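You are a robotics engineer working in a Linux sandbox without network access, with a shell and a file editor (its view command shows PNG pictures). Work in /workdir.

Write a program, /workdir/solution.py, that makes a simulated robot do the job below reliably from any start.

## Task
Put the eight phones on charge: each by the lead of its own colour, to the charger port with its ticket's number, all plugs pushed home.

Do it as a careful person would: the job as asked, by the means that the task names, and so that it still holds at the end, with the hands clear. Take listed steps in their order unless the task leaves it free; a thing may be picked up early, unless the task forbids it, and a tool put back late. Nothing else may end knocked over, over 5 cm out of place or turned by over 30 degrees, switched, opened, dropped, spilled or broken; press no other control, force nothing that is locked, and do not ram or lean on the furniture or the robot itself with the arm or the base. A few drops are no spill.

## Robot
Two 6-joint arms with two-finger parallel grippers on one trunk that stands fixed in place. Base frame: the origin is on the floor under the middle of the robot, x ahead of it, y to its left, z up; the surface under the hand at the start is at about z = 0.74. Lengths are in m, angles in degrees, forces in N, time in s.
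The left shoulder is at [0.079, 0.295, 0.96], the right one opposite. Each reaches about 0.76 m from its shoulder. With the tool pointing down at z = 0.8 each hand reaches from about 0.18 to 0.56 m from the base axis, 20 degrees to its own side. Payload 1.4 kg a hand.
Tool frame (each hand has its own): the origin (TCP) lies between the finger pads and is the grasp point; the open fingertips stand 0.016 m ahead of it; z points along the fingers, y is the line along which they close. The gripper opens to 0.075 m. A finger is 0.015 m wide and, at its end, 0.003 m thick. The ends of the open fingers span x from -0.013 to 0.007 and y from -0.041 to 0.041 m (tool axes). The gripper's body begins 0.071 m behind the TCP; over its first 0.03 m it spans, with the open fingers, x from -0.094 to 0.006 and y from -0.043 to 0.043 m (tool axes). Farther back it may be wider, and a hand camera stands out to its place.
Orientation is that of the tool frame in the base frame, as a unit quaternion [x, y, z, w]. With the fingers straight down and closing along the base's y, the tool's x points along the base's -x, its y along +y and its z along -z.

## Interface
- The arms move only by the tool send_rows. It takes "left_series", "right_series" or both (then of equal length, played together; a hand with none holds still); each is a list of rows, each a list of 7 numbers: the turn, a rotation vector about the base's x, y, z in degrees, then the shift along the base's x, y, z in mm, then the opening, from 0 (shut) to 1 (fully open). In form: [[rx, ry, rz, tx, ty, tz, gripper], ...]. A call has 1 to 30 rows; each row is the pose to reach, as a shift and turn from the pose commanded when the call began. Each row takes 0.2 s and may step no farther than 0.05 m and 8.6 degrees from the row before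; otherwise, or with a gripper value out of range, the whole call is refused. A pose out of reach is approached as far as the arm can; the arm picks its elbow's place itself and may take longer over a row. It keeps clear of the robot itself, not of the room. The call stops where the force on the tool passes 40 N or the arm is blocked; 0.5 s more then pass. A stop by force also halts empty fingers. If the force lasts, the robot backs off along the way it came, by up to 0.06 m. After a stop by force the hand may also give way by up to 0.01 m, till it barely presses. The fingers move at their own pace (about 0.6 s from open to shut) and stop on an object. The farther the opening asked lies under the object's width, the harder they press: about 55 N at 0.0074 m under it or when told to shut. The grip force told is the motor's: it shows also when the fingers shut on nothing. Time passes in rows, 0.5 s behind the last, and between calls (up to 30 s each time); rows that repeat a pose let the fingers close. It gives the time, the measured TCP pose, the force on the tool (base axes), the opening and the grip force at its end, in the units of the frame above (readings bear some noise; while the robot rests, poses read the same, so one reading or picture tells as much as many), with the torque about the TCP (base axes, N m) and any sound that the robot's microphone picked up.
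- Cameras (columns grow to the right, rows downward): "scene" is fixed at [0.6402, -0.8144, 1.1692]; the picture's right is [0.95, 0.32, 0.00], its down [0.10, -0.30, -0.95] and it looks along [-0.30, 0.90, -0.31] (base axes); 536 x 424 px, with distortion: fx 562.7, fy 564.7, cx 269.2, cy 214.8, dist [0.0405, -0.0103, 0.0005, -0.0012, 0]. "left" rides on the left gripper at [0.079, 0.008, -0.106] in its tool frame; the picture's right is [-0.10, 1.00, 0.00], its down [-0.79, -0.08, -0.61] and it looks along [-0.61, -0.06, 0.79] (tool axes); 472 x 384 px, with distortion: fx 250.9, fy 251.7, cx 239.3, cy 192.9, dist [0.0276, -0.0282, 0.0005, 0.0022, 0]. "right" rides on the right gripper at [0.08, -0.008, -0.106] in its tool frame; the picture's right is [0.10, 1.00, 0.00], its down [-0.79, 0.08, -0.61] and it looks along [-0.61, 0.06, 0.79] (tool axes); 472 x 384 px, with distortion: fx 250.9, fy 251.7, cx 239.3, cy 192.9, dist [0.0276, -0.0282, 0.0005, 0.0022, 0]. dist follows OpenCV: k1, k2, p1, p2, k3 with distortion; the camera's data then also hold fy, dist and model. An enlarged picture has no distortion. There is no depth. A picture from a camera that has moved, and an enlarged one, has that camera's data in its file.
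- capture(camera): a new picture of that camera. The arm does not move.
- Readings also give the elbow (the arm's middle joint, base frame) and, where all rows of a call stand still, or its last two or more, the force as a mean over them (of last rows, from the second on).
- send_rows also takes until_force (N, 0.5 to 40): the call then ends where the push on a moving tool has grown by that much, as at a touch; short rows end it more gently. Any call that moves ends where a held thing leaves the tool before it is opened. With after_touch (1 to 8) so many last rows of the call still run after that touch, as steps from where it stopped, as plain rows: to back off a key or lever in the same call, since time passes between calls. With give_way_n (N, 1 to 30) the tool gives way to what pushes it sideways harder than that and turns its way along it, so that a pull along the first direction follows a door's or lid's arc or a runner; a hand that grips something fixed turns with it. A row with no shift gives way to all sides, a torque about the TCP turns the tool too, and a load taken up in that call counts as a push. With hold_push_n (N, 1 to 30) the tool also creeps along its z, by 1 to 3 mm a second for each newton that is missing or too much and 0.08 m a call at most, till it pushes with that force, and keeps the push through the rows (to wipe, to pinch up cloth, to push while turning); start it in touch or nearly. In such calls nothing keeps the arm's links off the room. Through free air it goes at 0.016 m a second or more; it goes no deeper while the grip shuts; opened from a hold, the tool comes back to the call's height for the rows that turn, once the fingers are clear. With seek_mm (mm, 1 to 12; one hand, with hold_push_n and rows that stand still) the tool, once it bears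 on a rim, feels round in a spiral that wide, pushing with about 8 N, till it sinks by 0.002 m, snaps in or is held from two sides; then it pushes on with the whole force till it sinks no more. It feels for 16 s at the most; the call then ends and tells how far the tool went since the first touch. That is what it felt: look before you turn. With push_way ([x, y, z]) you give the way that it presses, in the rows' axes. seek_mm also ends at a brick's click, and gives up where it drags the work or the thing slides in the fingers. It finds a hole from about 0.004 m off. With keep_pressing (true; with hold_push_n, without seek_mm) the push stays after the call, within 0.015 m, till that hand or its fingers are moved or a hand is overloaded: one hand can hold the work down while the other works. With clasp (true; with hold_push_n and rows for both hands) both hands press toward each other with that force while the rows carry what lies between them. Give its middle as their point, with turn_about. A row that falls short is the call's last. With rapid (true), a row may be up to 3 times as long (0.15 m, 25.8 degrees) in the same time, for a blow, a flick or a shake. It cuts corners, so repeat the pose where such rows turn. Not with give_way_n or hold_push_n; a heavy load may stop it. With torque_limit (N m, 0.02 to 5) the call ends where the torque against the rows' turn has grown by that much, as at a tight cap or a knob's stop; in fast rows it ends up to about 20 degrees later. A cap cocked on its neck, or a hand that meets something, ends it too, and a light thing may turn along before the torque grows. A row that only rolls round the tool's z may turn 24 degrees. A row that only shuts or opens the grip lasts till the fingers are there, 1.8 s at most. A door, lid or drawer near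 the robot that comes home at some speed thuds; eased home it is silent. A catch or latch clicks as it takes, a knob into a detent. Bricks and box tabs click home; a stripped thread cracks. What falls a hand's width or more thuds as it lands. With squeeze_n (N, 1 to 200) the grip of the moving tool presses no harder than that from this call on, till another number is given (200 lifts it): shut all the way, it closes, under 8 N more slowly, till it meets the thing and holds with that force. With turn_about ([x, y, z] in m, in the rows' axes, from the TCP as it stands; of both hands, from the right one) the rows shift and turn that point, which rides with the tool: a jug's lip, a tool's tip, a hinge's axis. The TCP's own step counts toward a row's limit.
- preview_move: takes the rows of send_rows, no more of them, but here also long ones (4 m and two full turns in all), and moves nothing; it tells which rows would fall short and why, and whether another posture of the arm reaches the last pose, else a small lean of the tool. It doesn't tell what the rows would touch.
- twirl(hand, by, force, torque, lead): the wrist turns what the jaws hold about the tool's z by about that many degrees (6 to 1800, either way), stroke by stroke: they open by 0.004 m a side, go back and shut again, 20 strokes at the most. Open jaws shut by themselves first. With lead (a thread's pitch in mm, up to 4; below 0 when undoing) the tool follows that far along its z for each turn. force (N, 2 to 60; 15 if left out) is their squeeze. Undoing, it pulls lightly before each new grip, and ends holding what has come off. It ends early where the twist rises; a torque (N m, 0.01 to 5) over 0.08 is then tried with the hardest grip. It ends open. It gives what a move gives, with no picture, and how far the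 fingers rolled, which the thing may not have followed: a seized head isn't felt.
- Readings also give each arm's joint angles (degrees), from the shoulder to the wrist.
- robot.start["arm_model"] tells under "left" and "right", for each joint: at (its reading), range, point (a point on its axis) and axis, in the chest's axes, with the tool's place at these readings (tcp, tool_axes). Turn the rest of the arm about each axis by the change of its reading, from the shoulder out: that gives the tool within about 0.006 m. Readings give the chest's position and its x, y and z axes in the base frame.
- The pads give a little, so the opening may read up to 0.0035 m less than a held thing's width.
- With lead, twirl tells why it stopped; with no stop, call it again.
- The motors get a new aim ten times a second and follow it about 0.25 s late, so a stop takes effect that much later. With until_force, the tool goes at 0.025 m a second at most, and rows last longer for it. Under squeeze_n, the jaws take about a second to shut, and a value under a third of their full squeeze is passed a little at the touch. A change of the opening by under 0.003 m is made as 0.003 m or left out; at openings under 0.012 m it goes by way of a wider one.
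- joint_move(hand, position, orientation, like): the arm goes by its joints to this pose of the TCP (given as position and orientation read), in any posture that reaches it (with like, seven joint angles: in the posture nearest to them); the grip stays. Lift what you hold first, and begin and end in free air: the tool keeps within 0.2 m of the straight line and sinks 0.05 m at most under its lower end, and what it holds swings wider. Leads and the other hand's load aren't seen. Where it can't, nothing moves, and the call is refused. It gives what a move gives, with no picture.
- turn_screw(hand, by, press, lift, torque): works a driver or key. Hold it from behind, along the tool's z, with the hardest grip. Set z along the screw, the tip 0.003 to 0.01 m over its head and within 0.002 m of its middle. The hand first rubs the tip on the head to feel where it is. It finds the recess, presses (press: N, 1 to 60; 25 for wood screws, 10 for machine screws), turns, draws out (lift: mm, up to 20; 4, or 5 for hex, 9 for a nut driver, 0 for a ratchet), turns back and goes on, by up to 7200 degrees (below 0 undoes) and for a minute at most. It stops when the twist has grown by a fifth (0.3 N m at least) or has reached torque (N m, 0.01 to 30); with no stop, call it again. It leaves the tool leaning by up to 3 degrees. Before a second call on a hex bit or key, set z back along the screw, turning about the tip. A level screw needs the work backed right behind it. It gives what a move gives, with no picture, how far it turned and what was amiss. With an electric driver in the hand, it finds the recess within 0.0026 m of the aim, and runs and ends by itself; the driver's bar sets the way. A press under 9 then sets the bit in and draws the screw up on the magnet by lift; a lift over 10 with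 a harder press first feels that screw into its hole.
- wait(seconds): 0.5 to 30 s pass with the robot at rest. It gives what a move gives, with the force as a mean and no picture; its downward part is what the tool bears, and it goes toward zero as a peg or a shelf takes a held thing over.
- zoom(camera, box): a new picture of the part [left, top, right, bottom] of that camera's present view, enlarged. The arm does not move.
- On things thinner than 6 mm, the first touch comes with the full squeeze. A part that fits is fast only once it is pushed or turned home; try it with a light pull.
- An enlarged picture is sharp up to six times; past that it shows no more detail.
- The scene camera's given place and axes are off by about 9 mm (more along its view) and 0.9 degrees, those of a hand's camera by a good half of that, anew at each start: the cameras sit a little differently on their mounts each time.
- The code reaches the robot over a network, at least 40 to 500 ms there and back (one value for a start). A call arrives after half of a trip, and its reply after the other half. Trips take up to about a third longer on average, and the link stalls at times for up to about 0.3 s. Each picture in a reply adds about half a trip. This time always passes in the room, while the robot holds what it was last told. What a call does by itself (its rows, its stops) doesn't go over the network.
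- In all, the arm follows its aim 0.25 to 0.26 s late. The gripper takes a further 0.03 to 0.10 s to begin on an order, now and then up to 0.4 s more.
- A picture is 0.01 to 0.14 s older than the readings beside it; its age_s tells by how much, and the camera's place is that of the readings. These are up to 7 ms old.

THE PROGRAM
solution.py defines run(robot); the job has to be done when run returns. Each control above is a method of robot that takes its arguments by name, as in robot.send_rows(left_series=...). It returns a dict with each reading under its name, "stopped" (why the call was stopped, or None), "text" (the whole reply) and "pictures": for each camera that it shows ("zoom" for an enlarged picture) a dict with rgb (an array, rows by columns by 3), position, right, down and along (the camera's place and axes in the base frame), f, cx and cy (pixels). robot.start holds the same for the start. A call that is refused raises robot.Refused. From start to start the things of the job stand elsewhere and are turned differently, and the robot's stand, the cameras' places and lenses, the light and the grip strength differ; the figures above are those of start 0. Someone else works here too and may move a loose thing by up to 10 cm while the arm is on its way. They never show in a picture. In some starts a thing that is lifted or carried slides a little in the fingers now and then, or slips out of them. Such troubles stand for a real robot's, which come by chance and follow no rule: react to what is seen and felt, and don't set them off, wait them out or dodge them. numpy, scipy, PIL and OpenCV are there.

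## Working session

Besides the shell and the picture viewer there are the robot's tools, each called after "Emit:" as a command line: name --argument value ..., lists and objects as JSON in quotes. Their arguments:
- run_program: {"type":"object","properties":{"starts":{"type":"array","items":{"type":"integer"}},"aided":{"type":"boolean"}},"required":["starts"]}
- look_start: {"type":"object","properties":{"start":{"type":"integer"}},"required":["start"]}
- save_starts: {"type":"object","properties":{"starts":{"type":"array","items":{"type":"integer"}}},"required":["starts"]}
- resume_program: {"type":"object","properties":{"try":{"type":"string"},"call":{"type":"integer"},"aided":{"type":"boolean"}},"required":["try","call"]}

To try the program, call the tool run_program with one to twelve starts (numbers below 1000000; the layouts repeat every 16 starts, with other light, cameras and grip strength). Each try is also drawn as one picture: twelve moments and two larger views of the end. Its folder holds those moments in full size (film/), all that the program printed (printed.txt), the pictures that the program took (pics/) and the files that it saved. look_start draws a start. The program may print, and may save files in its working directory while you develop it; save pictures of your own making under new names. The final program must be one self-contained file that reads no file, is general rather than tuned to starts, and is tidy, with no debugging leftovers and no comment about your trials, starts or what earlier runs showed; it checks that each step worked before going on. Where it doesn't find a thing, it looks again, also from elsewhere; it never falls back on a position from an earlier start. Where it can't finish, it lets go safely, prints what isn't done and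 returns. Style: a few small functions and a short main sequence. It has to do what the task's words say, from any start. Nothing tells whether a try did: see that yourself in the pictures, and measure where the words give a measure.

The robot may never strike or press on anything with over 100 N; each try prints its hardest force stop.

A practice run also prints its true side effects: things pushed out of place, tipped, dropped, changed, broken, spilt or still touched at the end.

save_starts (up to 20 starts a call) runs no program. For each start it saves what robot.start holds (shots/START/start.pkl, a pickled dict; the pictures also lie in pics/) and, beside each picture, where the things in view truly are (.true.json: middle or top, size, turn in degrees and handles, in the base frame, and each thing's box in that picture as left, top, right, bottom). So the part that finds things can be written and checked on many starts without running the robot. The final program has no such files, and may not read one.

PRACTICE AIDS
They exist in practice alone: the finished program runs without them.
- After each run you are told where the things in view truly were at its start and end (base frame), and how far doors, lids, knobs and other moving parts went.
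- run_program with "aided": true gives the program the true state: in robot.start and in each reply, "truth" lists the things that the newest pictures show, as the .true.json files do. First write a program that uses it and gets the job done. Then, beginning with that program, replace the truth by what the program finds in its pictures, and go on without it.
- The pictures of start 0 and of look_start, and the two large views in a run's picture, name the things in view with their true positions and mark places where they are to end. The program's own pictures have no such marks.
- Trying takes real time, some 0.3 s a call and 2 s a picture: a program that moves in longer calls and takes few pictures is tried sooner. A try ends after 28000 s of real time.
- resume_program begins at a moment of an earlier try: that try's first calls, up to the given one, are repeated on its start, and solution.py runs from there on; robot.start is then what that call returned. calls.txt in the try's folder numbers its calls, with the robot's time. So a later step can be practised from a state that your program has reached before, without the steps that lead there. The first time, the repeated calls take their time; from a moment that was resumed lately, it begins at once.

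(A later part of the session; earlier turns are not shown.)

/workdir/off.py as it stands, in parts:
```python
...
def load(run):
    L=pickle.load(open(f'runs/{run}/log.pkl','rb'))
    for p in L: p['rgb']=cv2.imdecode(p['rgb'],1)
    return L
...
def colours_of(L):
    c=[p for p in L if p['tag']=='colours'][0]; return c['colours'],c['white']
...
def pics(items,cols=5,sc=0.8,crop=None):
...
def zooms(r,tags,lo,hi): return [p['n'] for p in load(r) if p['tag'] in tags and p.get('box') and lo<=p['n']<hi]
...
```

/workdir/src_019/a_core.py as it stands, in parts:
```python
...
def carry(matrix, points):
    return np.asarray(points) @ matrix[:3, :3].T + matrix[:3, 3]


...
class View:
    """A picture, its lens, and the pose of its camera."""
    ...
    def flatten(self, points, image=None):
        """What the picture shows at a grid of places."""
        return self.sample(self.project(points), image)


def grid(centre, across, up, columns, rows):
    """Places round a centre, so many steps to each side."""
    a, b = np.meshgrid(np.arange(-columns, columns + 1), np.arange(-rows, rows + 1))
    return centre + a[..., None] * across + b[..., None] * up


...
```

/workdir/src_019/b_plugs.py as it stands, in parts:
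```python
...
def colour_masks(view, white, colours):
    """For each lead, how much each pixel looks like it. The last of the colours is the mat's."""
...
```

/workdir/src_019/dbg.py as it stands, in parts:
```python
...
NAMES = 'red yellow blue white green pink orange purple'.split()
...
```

View /workdir/v/a.png

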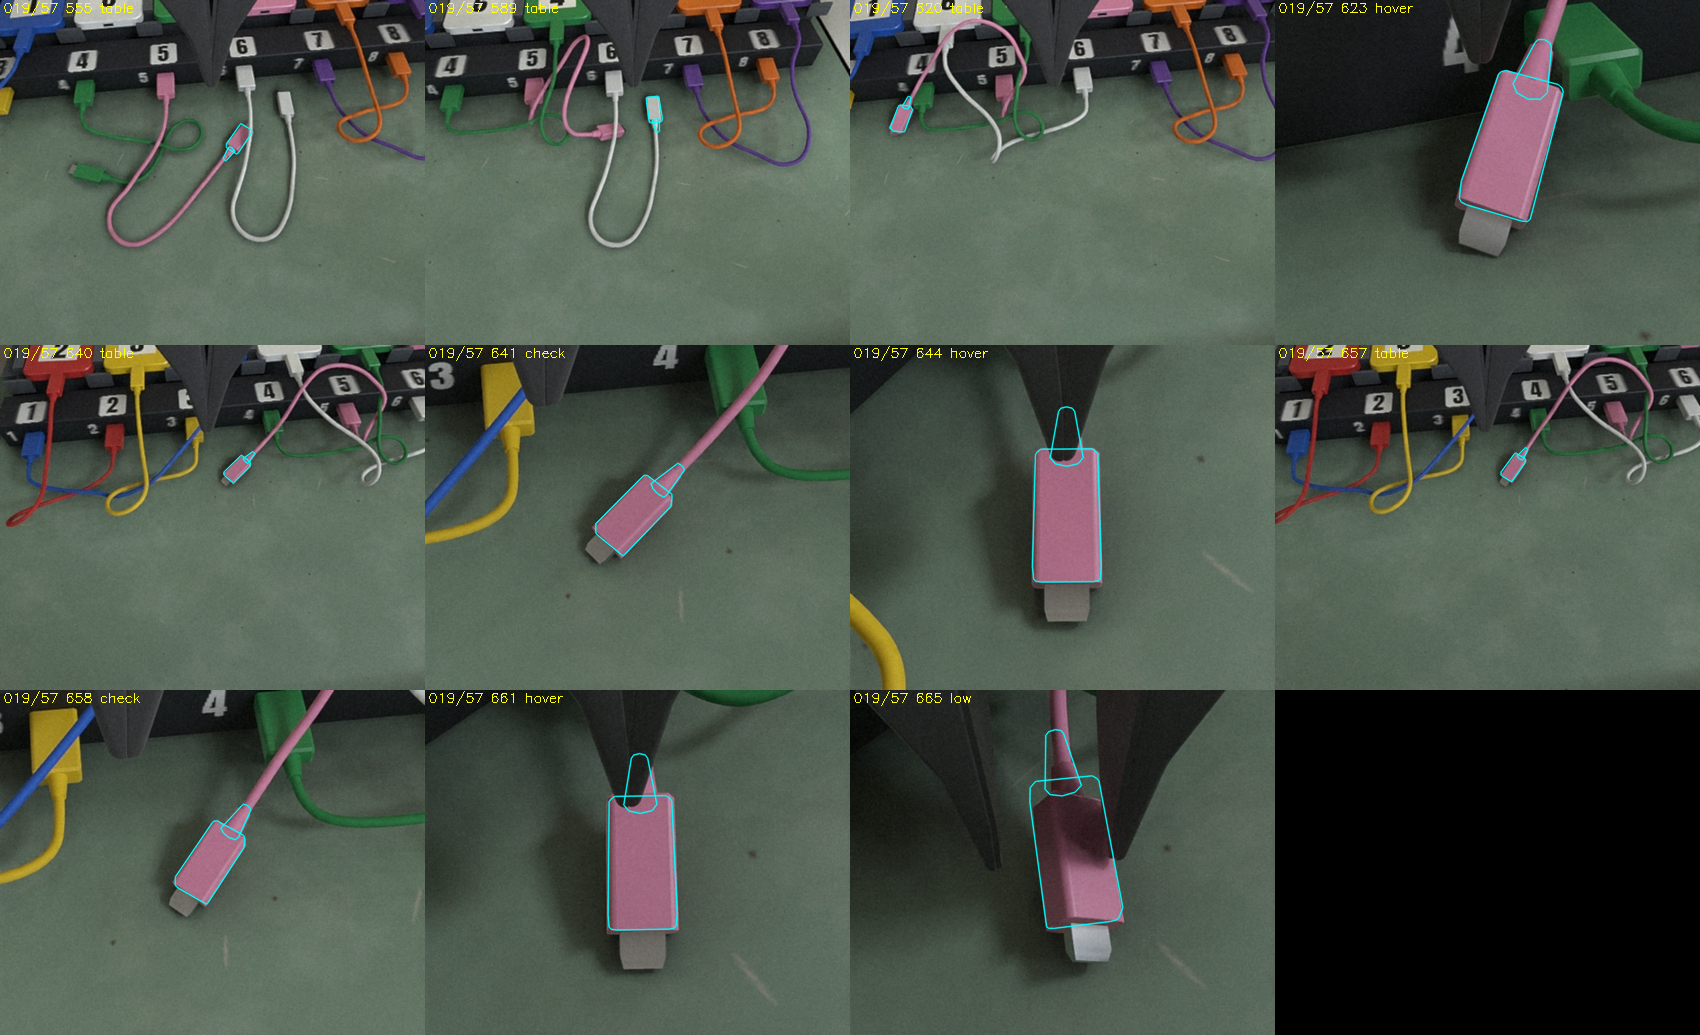

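```bash
cd /workdir && sed -n '/checkpoint 137/,/checkpoint 157/p;/checkpoint 270/,/checkpoint 311/p' runs/019_start57/notes.txt | cut -c1-140;  sed -n '/checkpoint 164/,/checkpoint 184/p;/checkpoint 714/,/checkpoint 756/p;/checkpoint 826/,/checkpoint 870/p' runs/019_start55/notes.txt | cut -c1-140; python3 -c "
from off import *
pics([('019_start57',zooms('019_start57',('hover','low','shut'),137,157)+zooms('019_start57',('low','shut'),270,311)),('019_start55',zooms('019_start55',('hover','low','shut','far'),164,184)+zooms('019_start55',('table','hover','low','shut','far'),714,756))],cols=6,sc=0.6)
"
```

```text
== checkpoint 137 next
PLUG orange wide 0 t 175.2 False oraW 0.1
 search 0.89 [0.0, 0.0, 10.0] [-119.2, -282.9, 4.8]
 grip right 30 0 0.019
  see hover 1.0 [0.1, -0.6, 6.1] [-118.8, -283.9, 4.9] moved [0.3, -0.1, 0.0]
 grip left 30 0 0.019
  see hover 1.0 [0.1, -0.3, 6.6] [-117.4, -285.0, 4.9] moved [1.4, -1.2, 0.1]
  see low 0.66 [2.7, 1.7, 6.3] [-118.9, -284.4, 6.0] moved [-1.5, 0.7, 1.5]
  down [1.7, -1.3, 0.1] [1.4, 5.9, 9.1] 0.9
  width 0.0 39.2
== checkpoint 157 next
== checkpoint 270 next
PLUG red wide 0 t 350.7 False redW 0.6
 search 0.88 [0.0, 0.0, 10.0] [-149.2, 191.0, 4.8]
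 grip left 10 0 0.018
  see hover 1.0 [-0.0, -0.5, 6.6] [-148.8, 190.2, 4.9] moved [0.2, -0.0, 0.0]
  see low 0.99 [-0.1, -0.2, 6.6] [-148.9, 190.0, 4.8] moved [-0.0, -0.2, -0.0]
  down [-0.0, 0.1, 0.0] [0.2, -0.3, -0.5] 0.8
  width 0.016 51.4
 putdown [0.0, 0.0, 60.0] [-163.5, 261.3, 4.8] 0
  down [0.3, -0.4, 0.1] [0.9, 1.3, 0.6] 0.8
  width 0.016 51.0
  held 0.99 [-0.3, 1.6, 0.2] [-3.6, -6.2, -0.1] tip [-10.3, -0.1, -3.6]
 putdown [0.0, 0.0, 60.0] [-163.5, 261.3, 4.8] 0
 TROUBLE it sits badly in the fingers
== checkpoint 290 next
PLUG red wide 1 t 376.9 False redW 0.9
 search 0.86 [0.0, 0.0, 40.0] [-168.0, 248.3, 4.8]
  see check 0.97 [-0.5, 0.5, 36.0] [-167.7, 247.5, 4.6] moved [-0.2, -0.1, -0.0]
 grip left 10 0 0.018
  see hover 0.96 [0.5, 0.1, 36.0] [-167.4, 248.0, 4.8] moved [0.2, 0.5, 0.0]
  see low 1.0 [0.3, -0.2, 35.9] [-167.5, 248.1, 4.9] moved [-0.1, 0.1, 0.0]
  down [-0.1, 0.4, -0.2] [-0.3, -0.5, -0.1] 0.8
  width 0.016 50.6
 putdown [0.0, 0.0, 36.0] [-129.5, 247.6, 4.8] 0
  down [0.2, -0.5, -0.1] [2.4, 1.9, 0.0] 0.8
  width 0.016 49.7
  held 0.96 [-3.0, 1.3, 1.2] [-8.6, -6.3, -0.4] tip [-5.1, 0.3, -4.3]
 putdown [0.0, 0.0, 36.0] [-129.5, 247.6, 4.8] 0
 TROUBLE it sits badly in the fingers
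== checkpoint 311 next
== checkpoint 164 next
PLUG white wide 0 t 201.9 False whiW 0.1
 search 0.83 [0.0, 0.0, -60.0] [-86.5, -153.5, 4.8]
 grip right 30 0 0.019
  see hover 0.74 [-1.1, -2.1, -57.5] [-86.9, -152.2, 5.4] moved [-0.9, 1.0, 0.1]
  see low 0.8 [2.5, -3.3, -56.6] [-87.2, -151.5, 6.1] moved [-0.5, 0.6, 0.8]
  down [-0.1, 0.1, 0.2] [-0.3, -0.1, 1.5] 0.8
  width 0.0159 52.7
  held 0.81 [0.5, 0.5, -0.6] [-1.3, 1.8, -0.1] tip [-17.4, -0.0, -3.6]
  held 0.71 [0.4, -15.9, -0.2] [-4.4, -0.2, 2.6] tip [-16.5, 0.1, -1.6]
 putdown [0.0, 0.0, -45.0] [-70.8, -139.2, 4.8] 0
 TROUBLE it sits badly in the fingers
== checkpoint 184 next
== checkpoint 714 next
PLUG green slim 0 t 911.0 False greS 0.8
 search 0.92 [0.0, 0.0, 90.0] [-88.0, 125.0, 4.2]
 grip right 30 0 0.042
  see hover 1.0 [0.3, -0.2, 91.1] [-88.8, 127.9, 4.4] moved [-0.5, 2.8, 0.0]
  see low 1.0 [0.6, -0.0, 91.3] [-89.1, 128.0, 4.4] moved [-0.2, 0.1, 0.0]
  down [0.1, -0.1, 0.2] [-0.2, 0.2, 3.2] 0.8
  width 0.0 41.0
 putdown [0.0, 0.0, 91.1] [-90.3, 123.0, 4.2] 0
== checkpoint 731 next
PLUG white slim 0 t 937.1 False whiS 0.9
 search 0.85 [0.0, 0.0, -60.0] [-87.5, -219.6, 4.2]
PLUG pink slim 0 t 943.7 False pinS 0.8
 search 0.63 [0.0, 0.0, -20.0] [-17.8, -119.3, 4.2]
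  see check 0.62 [21.1, 36.5, -16.1] [-12.9, -119.8, -5.0] moved [7.1, -3.1, -1.1]
 grip right 30 0 0.055
  see hover 0.52 [-0.2, 0.3, -21.5] [-3.2, -125.6, 4.3] moved [7.6, -3.0, 1.2]
  see low 0.68 [0.9, 8.9, -20.9] [-6.8, -125.1, 3.8] moved [-3.5, 0.4, 1.5]
  down [0.1, -0.2, -0.0] [-1.2, 0.6, 2.0] 8.8
  width 0.0 42.0
  down [-0.1, 0.3, 0.3] [-0.8, 1.7, 0.1] 0.8
  width 0.0019 53.0
 putdown [0.0, 0.0, -21.0] [-47.9, -74.7, 4.2] 0
== checkpoint 756 next
== checkpoint 826 next
PLUG green slim 1 t 1076.1 False greS 1.1
 search 0.91 [0.0, 0.0, 90.0] [-88.0, 123.3, 4.2]
  see check 0.98 [-0.5, 0.6, 90.3] [-88.0, 123.7, 4.1] moved [0.1, 0.4, -0.0]
 grip right 30 0 0.019
  see hover 1.0 [0.3, -0.2, 90.9] [-88.2, 125.6, 4.4] moved [-0.0, 1.9, 0.1]
 grip right 30 0 0.042
  see hover 1.0 [0.2, -0.1, 90.9] [-88.3, 125.5, 4.3] moved [-0.2, -0.1, -0.0]
  see low 0.98 [1.3, -0.6, 90.8] [-88.5, 126.1, 4.5] moved [-0.2, 0.7, -0.1]
  down [-0.1, -0.2, -0.2] [-1.2, -1.7, 0.4] 0.8
  width 0.0007 53.2
 putdown [0.0, 0.0, 90.9] [-90.2, 123.0, 4.2] 0
== checkpoint 849 next
PLUG green slim 2 t 1106.5 False greS 1.4
 search 0.91 [0.0, 0.0, 90.0] [-88.0, 126.7, 4.2]
  see check 1.0 [-0.4, 0.5, 88.4] [-88.1, 127.2, 4.1] moved [-0.5, 0.5, -0.0]
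 grip left 30 0 0.019
  see hover 1.0 [0.2, -0.3, 88.8] [-88.3, 128.2, 4.4] moved [-0.0, 1.0, 0.0]
  see low 0.99 [0.2, -0.1, 88.9] [-88.6, 127.6, 4.3] moved [-0.3, -0.5, -0.0]
  down [0.1, 0.0, 0.1] [0.1, -0.3, 1.0] 3.5
  width 0.0118 52.7
  held 0.89 [-0.2, 0.3, -0.5] [-0.1, -0.9, -0.0] tip [-18.2, -0.2, -0.3]
 putdown [0.0, 0.0, 75.0] [-66.6, 122.6, 4.2] 0
 TROUBLE out of reach
== checkpoint 867 next
PLUG green slim 3 t 1130.2 False greS 1.7
 search 0.86 [0.0, 0.0, 80.0] [-66.7, 121.3, 4.2]
  see check 1.0 [0.1, -0.2, 76.3] [-66.4, 121.6, 4.3] moved [-0.5, 0.5, 0.0]
 grip left 30 0 0.019
  see hover 1.0 [0.1, -0.6, 76.2] [-65.5, 121.7, 4.4] moved [0.9, 0.1, 0.0]
  see low 0.99 [-0.0, -0.1, 76.2] [-65.5, 121.4, 4.3] moved [0.0, -0.2, -0.0]
  down [0.4, 0.3, 0.0] [-0.2, -0.6, 1.1] 0.8
  width 0.0118 53.6
  held 0.89 [-0.7, 0.2, 0.3] [-0.4, -0.4, -0.1] tip [-18.3, -0.2, -2.7]
  held 0.88 [0.1, 0.9, 0.3] [-0.7, 0.2, -0.2] tip [-18.1, -0.1, -2.7]
  near [-0.2, 0.1, -0.4] [-19.7, -2.0, 0.4]
  near [-0.0, 0.2, 0.1] [-10.4, -0.9, -0.4]
  push 0 [-7.5, 0.1, -0.4] [-3.1, 1.7, 0.2] False
  push 2 [-6.1, -0.6, 0.3] [-3.2, 0.8, 0.2] False
  push 5 [-4.1, 0.5, 0.4] [-5.8, 0.8, -1.3] False
  push 9 [-1.9, 0.7, 1.4] [-7.9, -0.5, 0.9] False
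  push 13 [-0.1, 1.1, 1.7] [-12.1, 0.3, -1.0] False
  push 17 [2.2, 1.2, 2.0] [-14.7, -1.4, 0.7] False
  push 20 [5.7, 1.0, 2.0] [-14.0, -2.2, 0.2] True
 inspect blue W 1.0 home [-0.1, 0.2, 0.0] [0.4, -0.2, -0.0]
 inspect red W 0.84 home [-0.5, -0.9, -0.9] [-0.4, -0.1, 0.2]
 inspect red s 0.95 home [-0.4, 1.4, 1.7] [0.8, -0.2, -0.3]
 inspect yellow s 0.9 home [-0.7, -2.3, -3.5] [-0.7, -0.1, 0.5]
 inspect blue s 0.81 home [-0.1, 0.1, -0.2] [0.4, -0.1, -0.0]
 inspect yellow W 0.86 home [-0.3, 0.2, -0.1] [0.4, -0.1, -0.1]
 inspect green W 1.0 home [0.5, 0.4, 1.2] [0.4, -0.4, -0.1]
 inspect white s 0.73 home [-0.1, 0.1, 0.0] [0.3, -0.2, -0.0]
 inspect green s 0.87 home [-0.1, -0.5, 0.0] [0.3, 0.0, 0.1]
 inspect pink W 0.87 home [-0.4, 0.6, -0.3] [0.2, 0.3, -0.1]
 inspect pink s 0.73 home [0.1, 0.3, 0.0] [0.5, -0.3, -0.1]
 inspect white W 1.0 home [0.4, 0.1, -0.1] [0.3, -0.4, -0.0]
 inspect purple W 1.0 home [-0.1, 0.1, 0.2] [-0.3, -0.7, -0.0]
 inspect purple s 0.99 home [0.1, 0.4, -0.2] [-0.1, -0.2, -0.1]
 inspect orange W 1.0 home [0.2, 0.2, -0.8] [-0.4, -0.4, -0.0]
 inspect orange s 0.96 home [-0.3, 0.7, 0.1] [-0.3, -0.3, -0.1]
```

View /workdir/v/a.png

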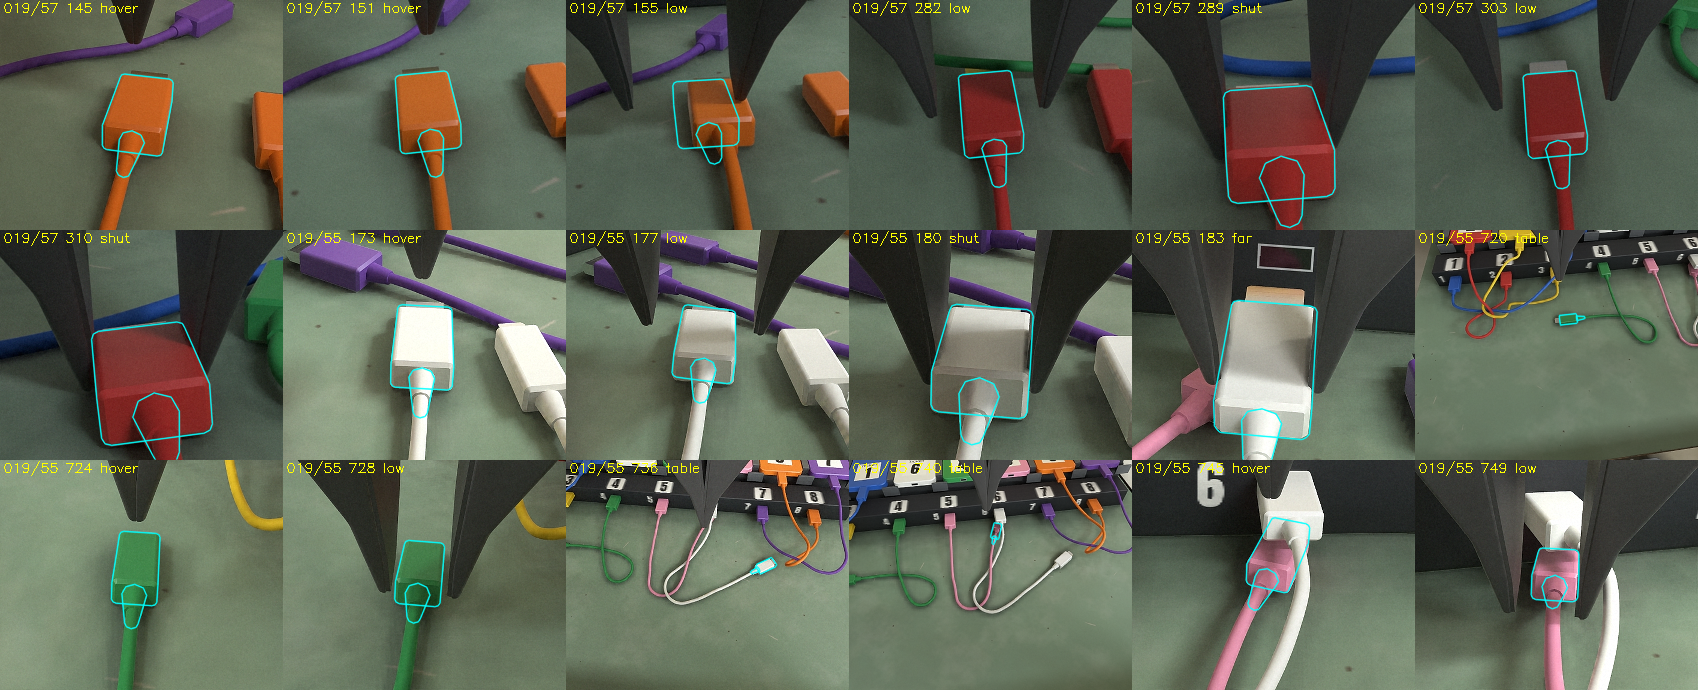

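```bash
cd /workdir && python3 -c "
from off import *
T=('table','hover','shut','far')
pics([('019_start42',zooms('019_start42',('table',),170,227)[-1:]+zooms('019_start42',T,227,247)+zooms('019_start42',('table',),276,289)),('019_start48',zooms('019_start48',('table',),190,224)[-1:]+zooms('019_start48',T,224,253)+zooms('019_start48',('end',),224,999)),('019_start55',zooms('019_start55',('table',),393,420)[-1:]+zooms('019_start55',T,444,465)+zooms('019_start55',('table',),517,532))],cols=6,sc=0.62)
"
```

```text
(no output)
```

View /workdir/v/a.png

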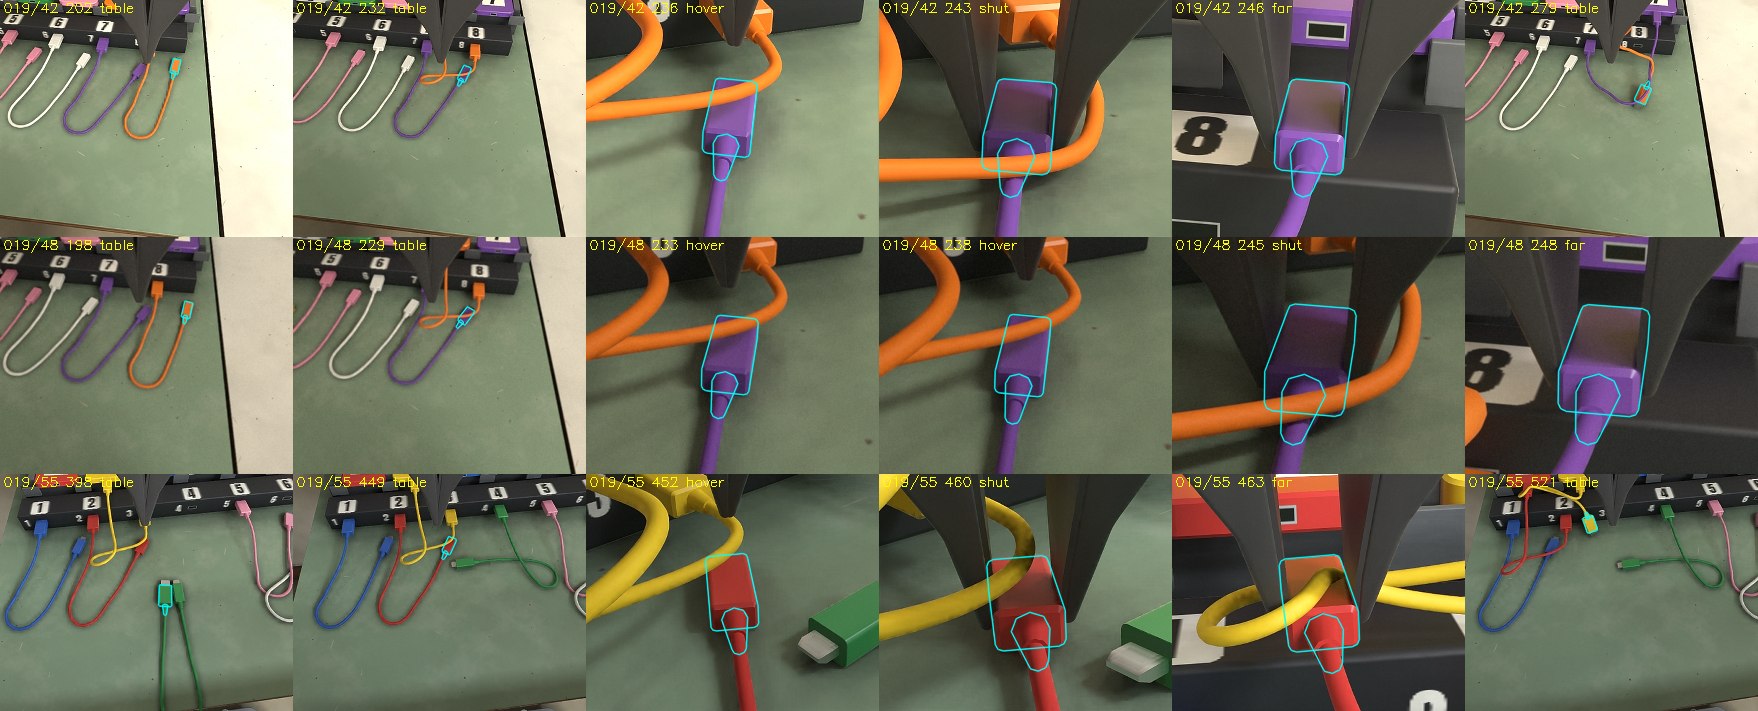

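```bash
cd /workdir && cat > t9.py <<'EOF'
from off import *
import glob
def overhead(place, lead, sights):
    plane = grid(carry(place, -X*0.04)*[1,1,0]+Z*0.04, -place[:3,0]*[1,1,0]*0.001, Z*0.001, 55, 36)
    filled = np.min([[v.flatten(plane, m) for m in masks] for v, masks in sights], axis=0); filled[lead]=0
    return filled
for r in sys.argv[1:]:
    L=load(r); C,W=colours_of(L); out=[]; surv=None; cap=None; notes=open(f'runs/{r}/notes.txt').read()
    import re; pops=[int(x) for x in re.findall(r'\[(\d+)\][^\n]*pop',notes)]
    survs={}
    for p in L:
        if p['tag']=='table' and 'lead' in p: survs[p['lead'],p['wide']]=p
        if p['tag']=='hover' and not p.get('box'): cap=p
        if p['tag']=='hover' and p.get('box') and 'lead' in p and (p['lead'],p['wide']) in survs:
            s=survs[p['lead'],p['wide']]; vs=View(s,s['place']); vh=View(cap,p['place'])
            f=overhead(p['plug'],p['lead'],[(vs,colour_masks(vs,W[s['side']],C)),(vh,colour_masks(vh,W[p['side']],C))])
            items=[]
            for l in range(8):
                n,lab,st,cen=cv2.connectedComponentsWithStats(np.uint8(f[l]>0.5))
                items+=[f"{NAMES[l][:2]}({c[0]-15:.0f},{c[1]+4:.0f})a{a[4]}" for a,c in zip(st[1:],cen[1:]) if a[4]>3]
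            if items: out.append(f"{p['n']}{NAMES[p['lead']][:3]}{'W' if p['wide'] else 'S'}{'POP' if any(0<q-p['n']<20 for q in pops) else ''}:"+','.join(items))
    print(r[-2:],' | '.join(out[:16]))
EOF
python3 t9.py 019_start42 019_start48 019_start55 019_start43 019_start54 019_start49 019_start51 019_start57
```

```text
42 50bluW:wh(-4,8)a10 | 174oraW:pu(-14,11)a13 | 236purSPOP:pi(-3,6)a4,pi(10,7)a6,pi(32,21)a5,or(29,22)a18,or(61,59)a53 | 283oraW:re(22,27)a22,re(2,35)a43,re(-11,31)a7,pi(14,6)a13,pi(32,16)a27,pi(-8,32)a11,pi(-3,36)a17,pu(39,11)a61,pu(-5,33)a110 | 298oraW:wh(-2,8)a8,pu(90,13)a83 | 303oraW:pu(89,10)a46 | 419redW:pi(84,8)a24 | 573redS:ye(43,25)a56,pi(-0,9)a4,or(28,12)a8,or(46,24)a6
48 171oraW:pi(-2,9)a6,pi(54,46)a6,pu(-12,16)a64 | 233purS:re(20,15)a4,pi(11,9)a14,pi(30,20)a8,pi(25,23)a9,or(-13,22)a28,or(28,22)a13 | 238purS:pi(-5,5)a5,pi(8,6)a8,pi(-12,20)a5,pi(23,22)a7,or(28,22)a14,or(64,63)a13 | 300redW:bl(-13,13)a34 | 333redS:gr(-10,5)a14,gr(57,40)a13,pi(57,6)a6,pi(50,18)a4
55 96redS:pi(-2,6)a4 | 111redW:bl(-14,14)a18,pi(90,6)a5,pi(93,5)a5 | 142pinW:wh(-4,8)a12 | 173whiW:pu(-15,7)a4 | 452redSPOP:ye(15,22)a264,ye(-3,20)a43,or(22,21)a13 | 541yelW:wh(-7,10)a88 | 546yelW:wh(-7,10)a86,or(35,7)a11 | 562yelW:wh(-6,10)a102,or(33,7)a12,or(-6,21)a5 | 578yelW:wh(-6,10)a99 | 594yelW:wh(-6,10)a95 | 610yelW:wh(-8,10)a103,or(-7,22)a4 | 627yelW:re(86,18)a17,re(92,39)a5 | 659bluS:re(81,14)a41,re(39,16)a54,re(31,32)a34,re(61,47)a39,re(74,61)a55,ye(36,29)a14,pi(39,13)a5,pi(68,60)a7,or(35,30)a5 | 745pinS:wh(7,18)a795,wh(-14,36)a5 | 804pinS:wh(82,19)a165
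43 262purS:or(46,27)a44 | 326redS:pi(82,28)a9,pi(66,36)a7,pi(69,54)a8 | 525bluS:re(46,17)a109,pi(66,38)a4
54 159purW:wh(-1,16)a23 | 387redS:ye(49,25)a46,ye(89,71)a8,or(46,26)a4 | 418bluS:re(33,12)a45,re(70,61)a45,re(90,70)a48,re(78,70)a10,re(88,74)a6 | 513whiS:pu(-3,16)a8
49 50bluW:wh(-5,7)a11 | 172oraW:pi(86,38)a4 | 216redW:bl(-13,15)a30,pi(-1,9)a5 | 287oraS:pi(76,33)a6,pi(81,35)a5 | 319redS:pi(92,5)a5,pi(70,27)a144,pi(53,31)a31,pi(56,61)a15,pi(64,61)a18 | 324redS:pi(58,30)a4 | 422greW:ye(74,11)a39,ye(49,26)a29,ye(60,35)a28,wh(-5,8)a19 | 441greW:ye(80,9)a40,ye(57,15)a33,ye(71,31)a46,wh(-4,6)a12 | 514purS:pi(6,19)a23 | 545greS:wh(-5,7)a15 | 572bluS:re(56,33)a184,pi(19,5)a5,pi(8,24)a21,pi(48,24)a6,pi(59,34)a11,pi(62,42)a24,pi(74,46)a6
51 321greW:re(85,59)a429 | 336redW:pi(84,12)a5,pi(86,12)a4,pi(52,21)a8 | 366redS:pi(87,6)a5 | 510yelS:gr(44,15)a23 | 540greS:wh(-8,11)a70 | 557bluS:re(25,20)a45,re(56,52)a4,pi(30,21)a6,pi(48,48)a5,pu(-4,5)a6,pu(22,22)a5
57 202oraS:wh(6,24)a34,wh(-14,35)a15 | 232purS:pi(16,68)a4 | 278redW:pi(76,6)a21 | 299redW:pi(69,5)a10 | 320redW:pi(72,7)a26 | 354redS:pi(42,11)a21,pi(39,43)a19 | 496bluS:re(33,18)a32,pi(-14,16)a4,pi(-13,21)a8 | 561greS:pi(56,9)a15 | 623pinS:wh(55,44)a25,gr(60,11)a162
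```

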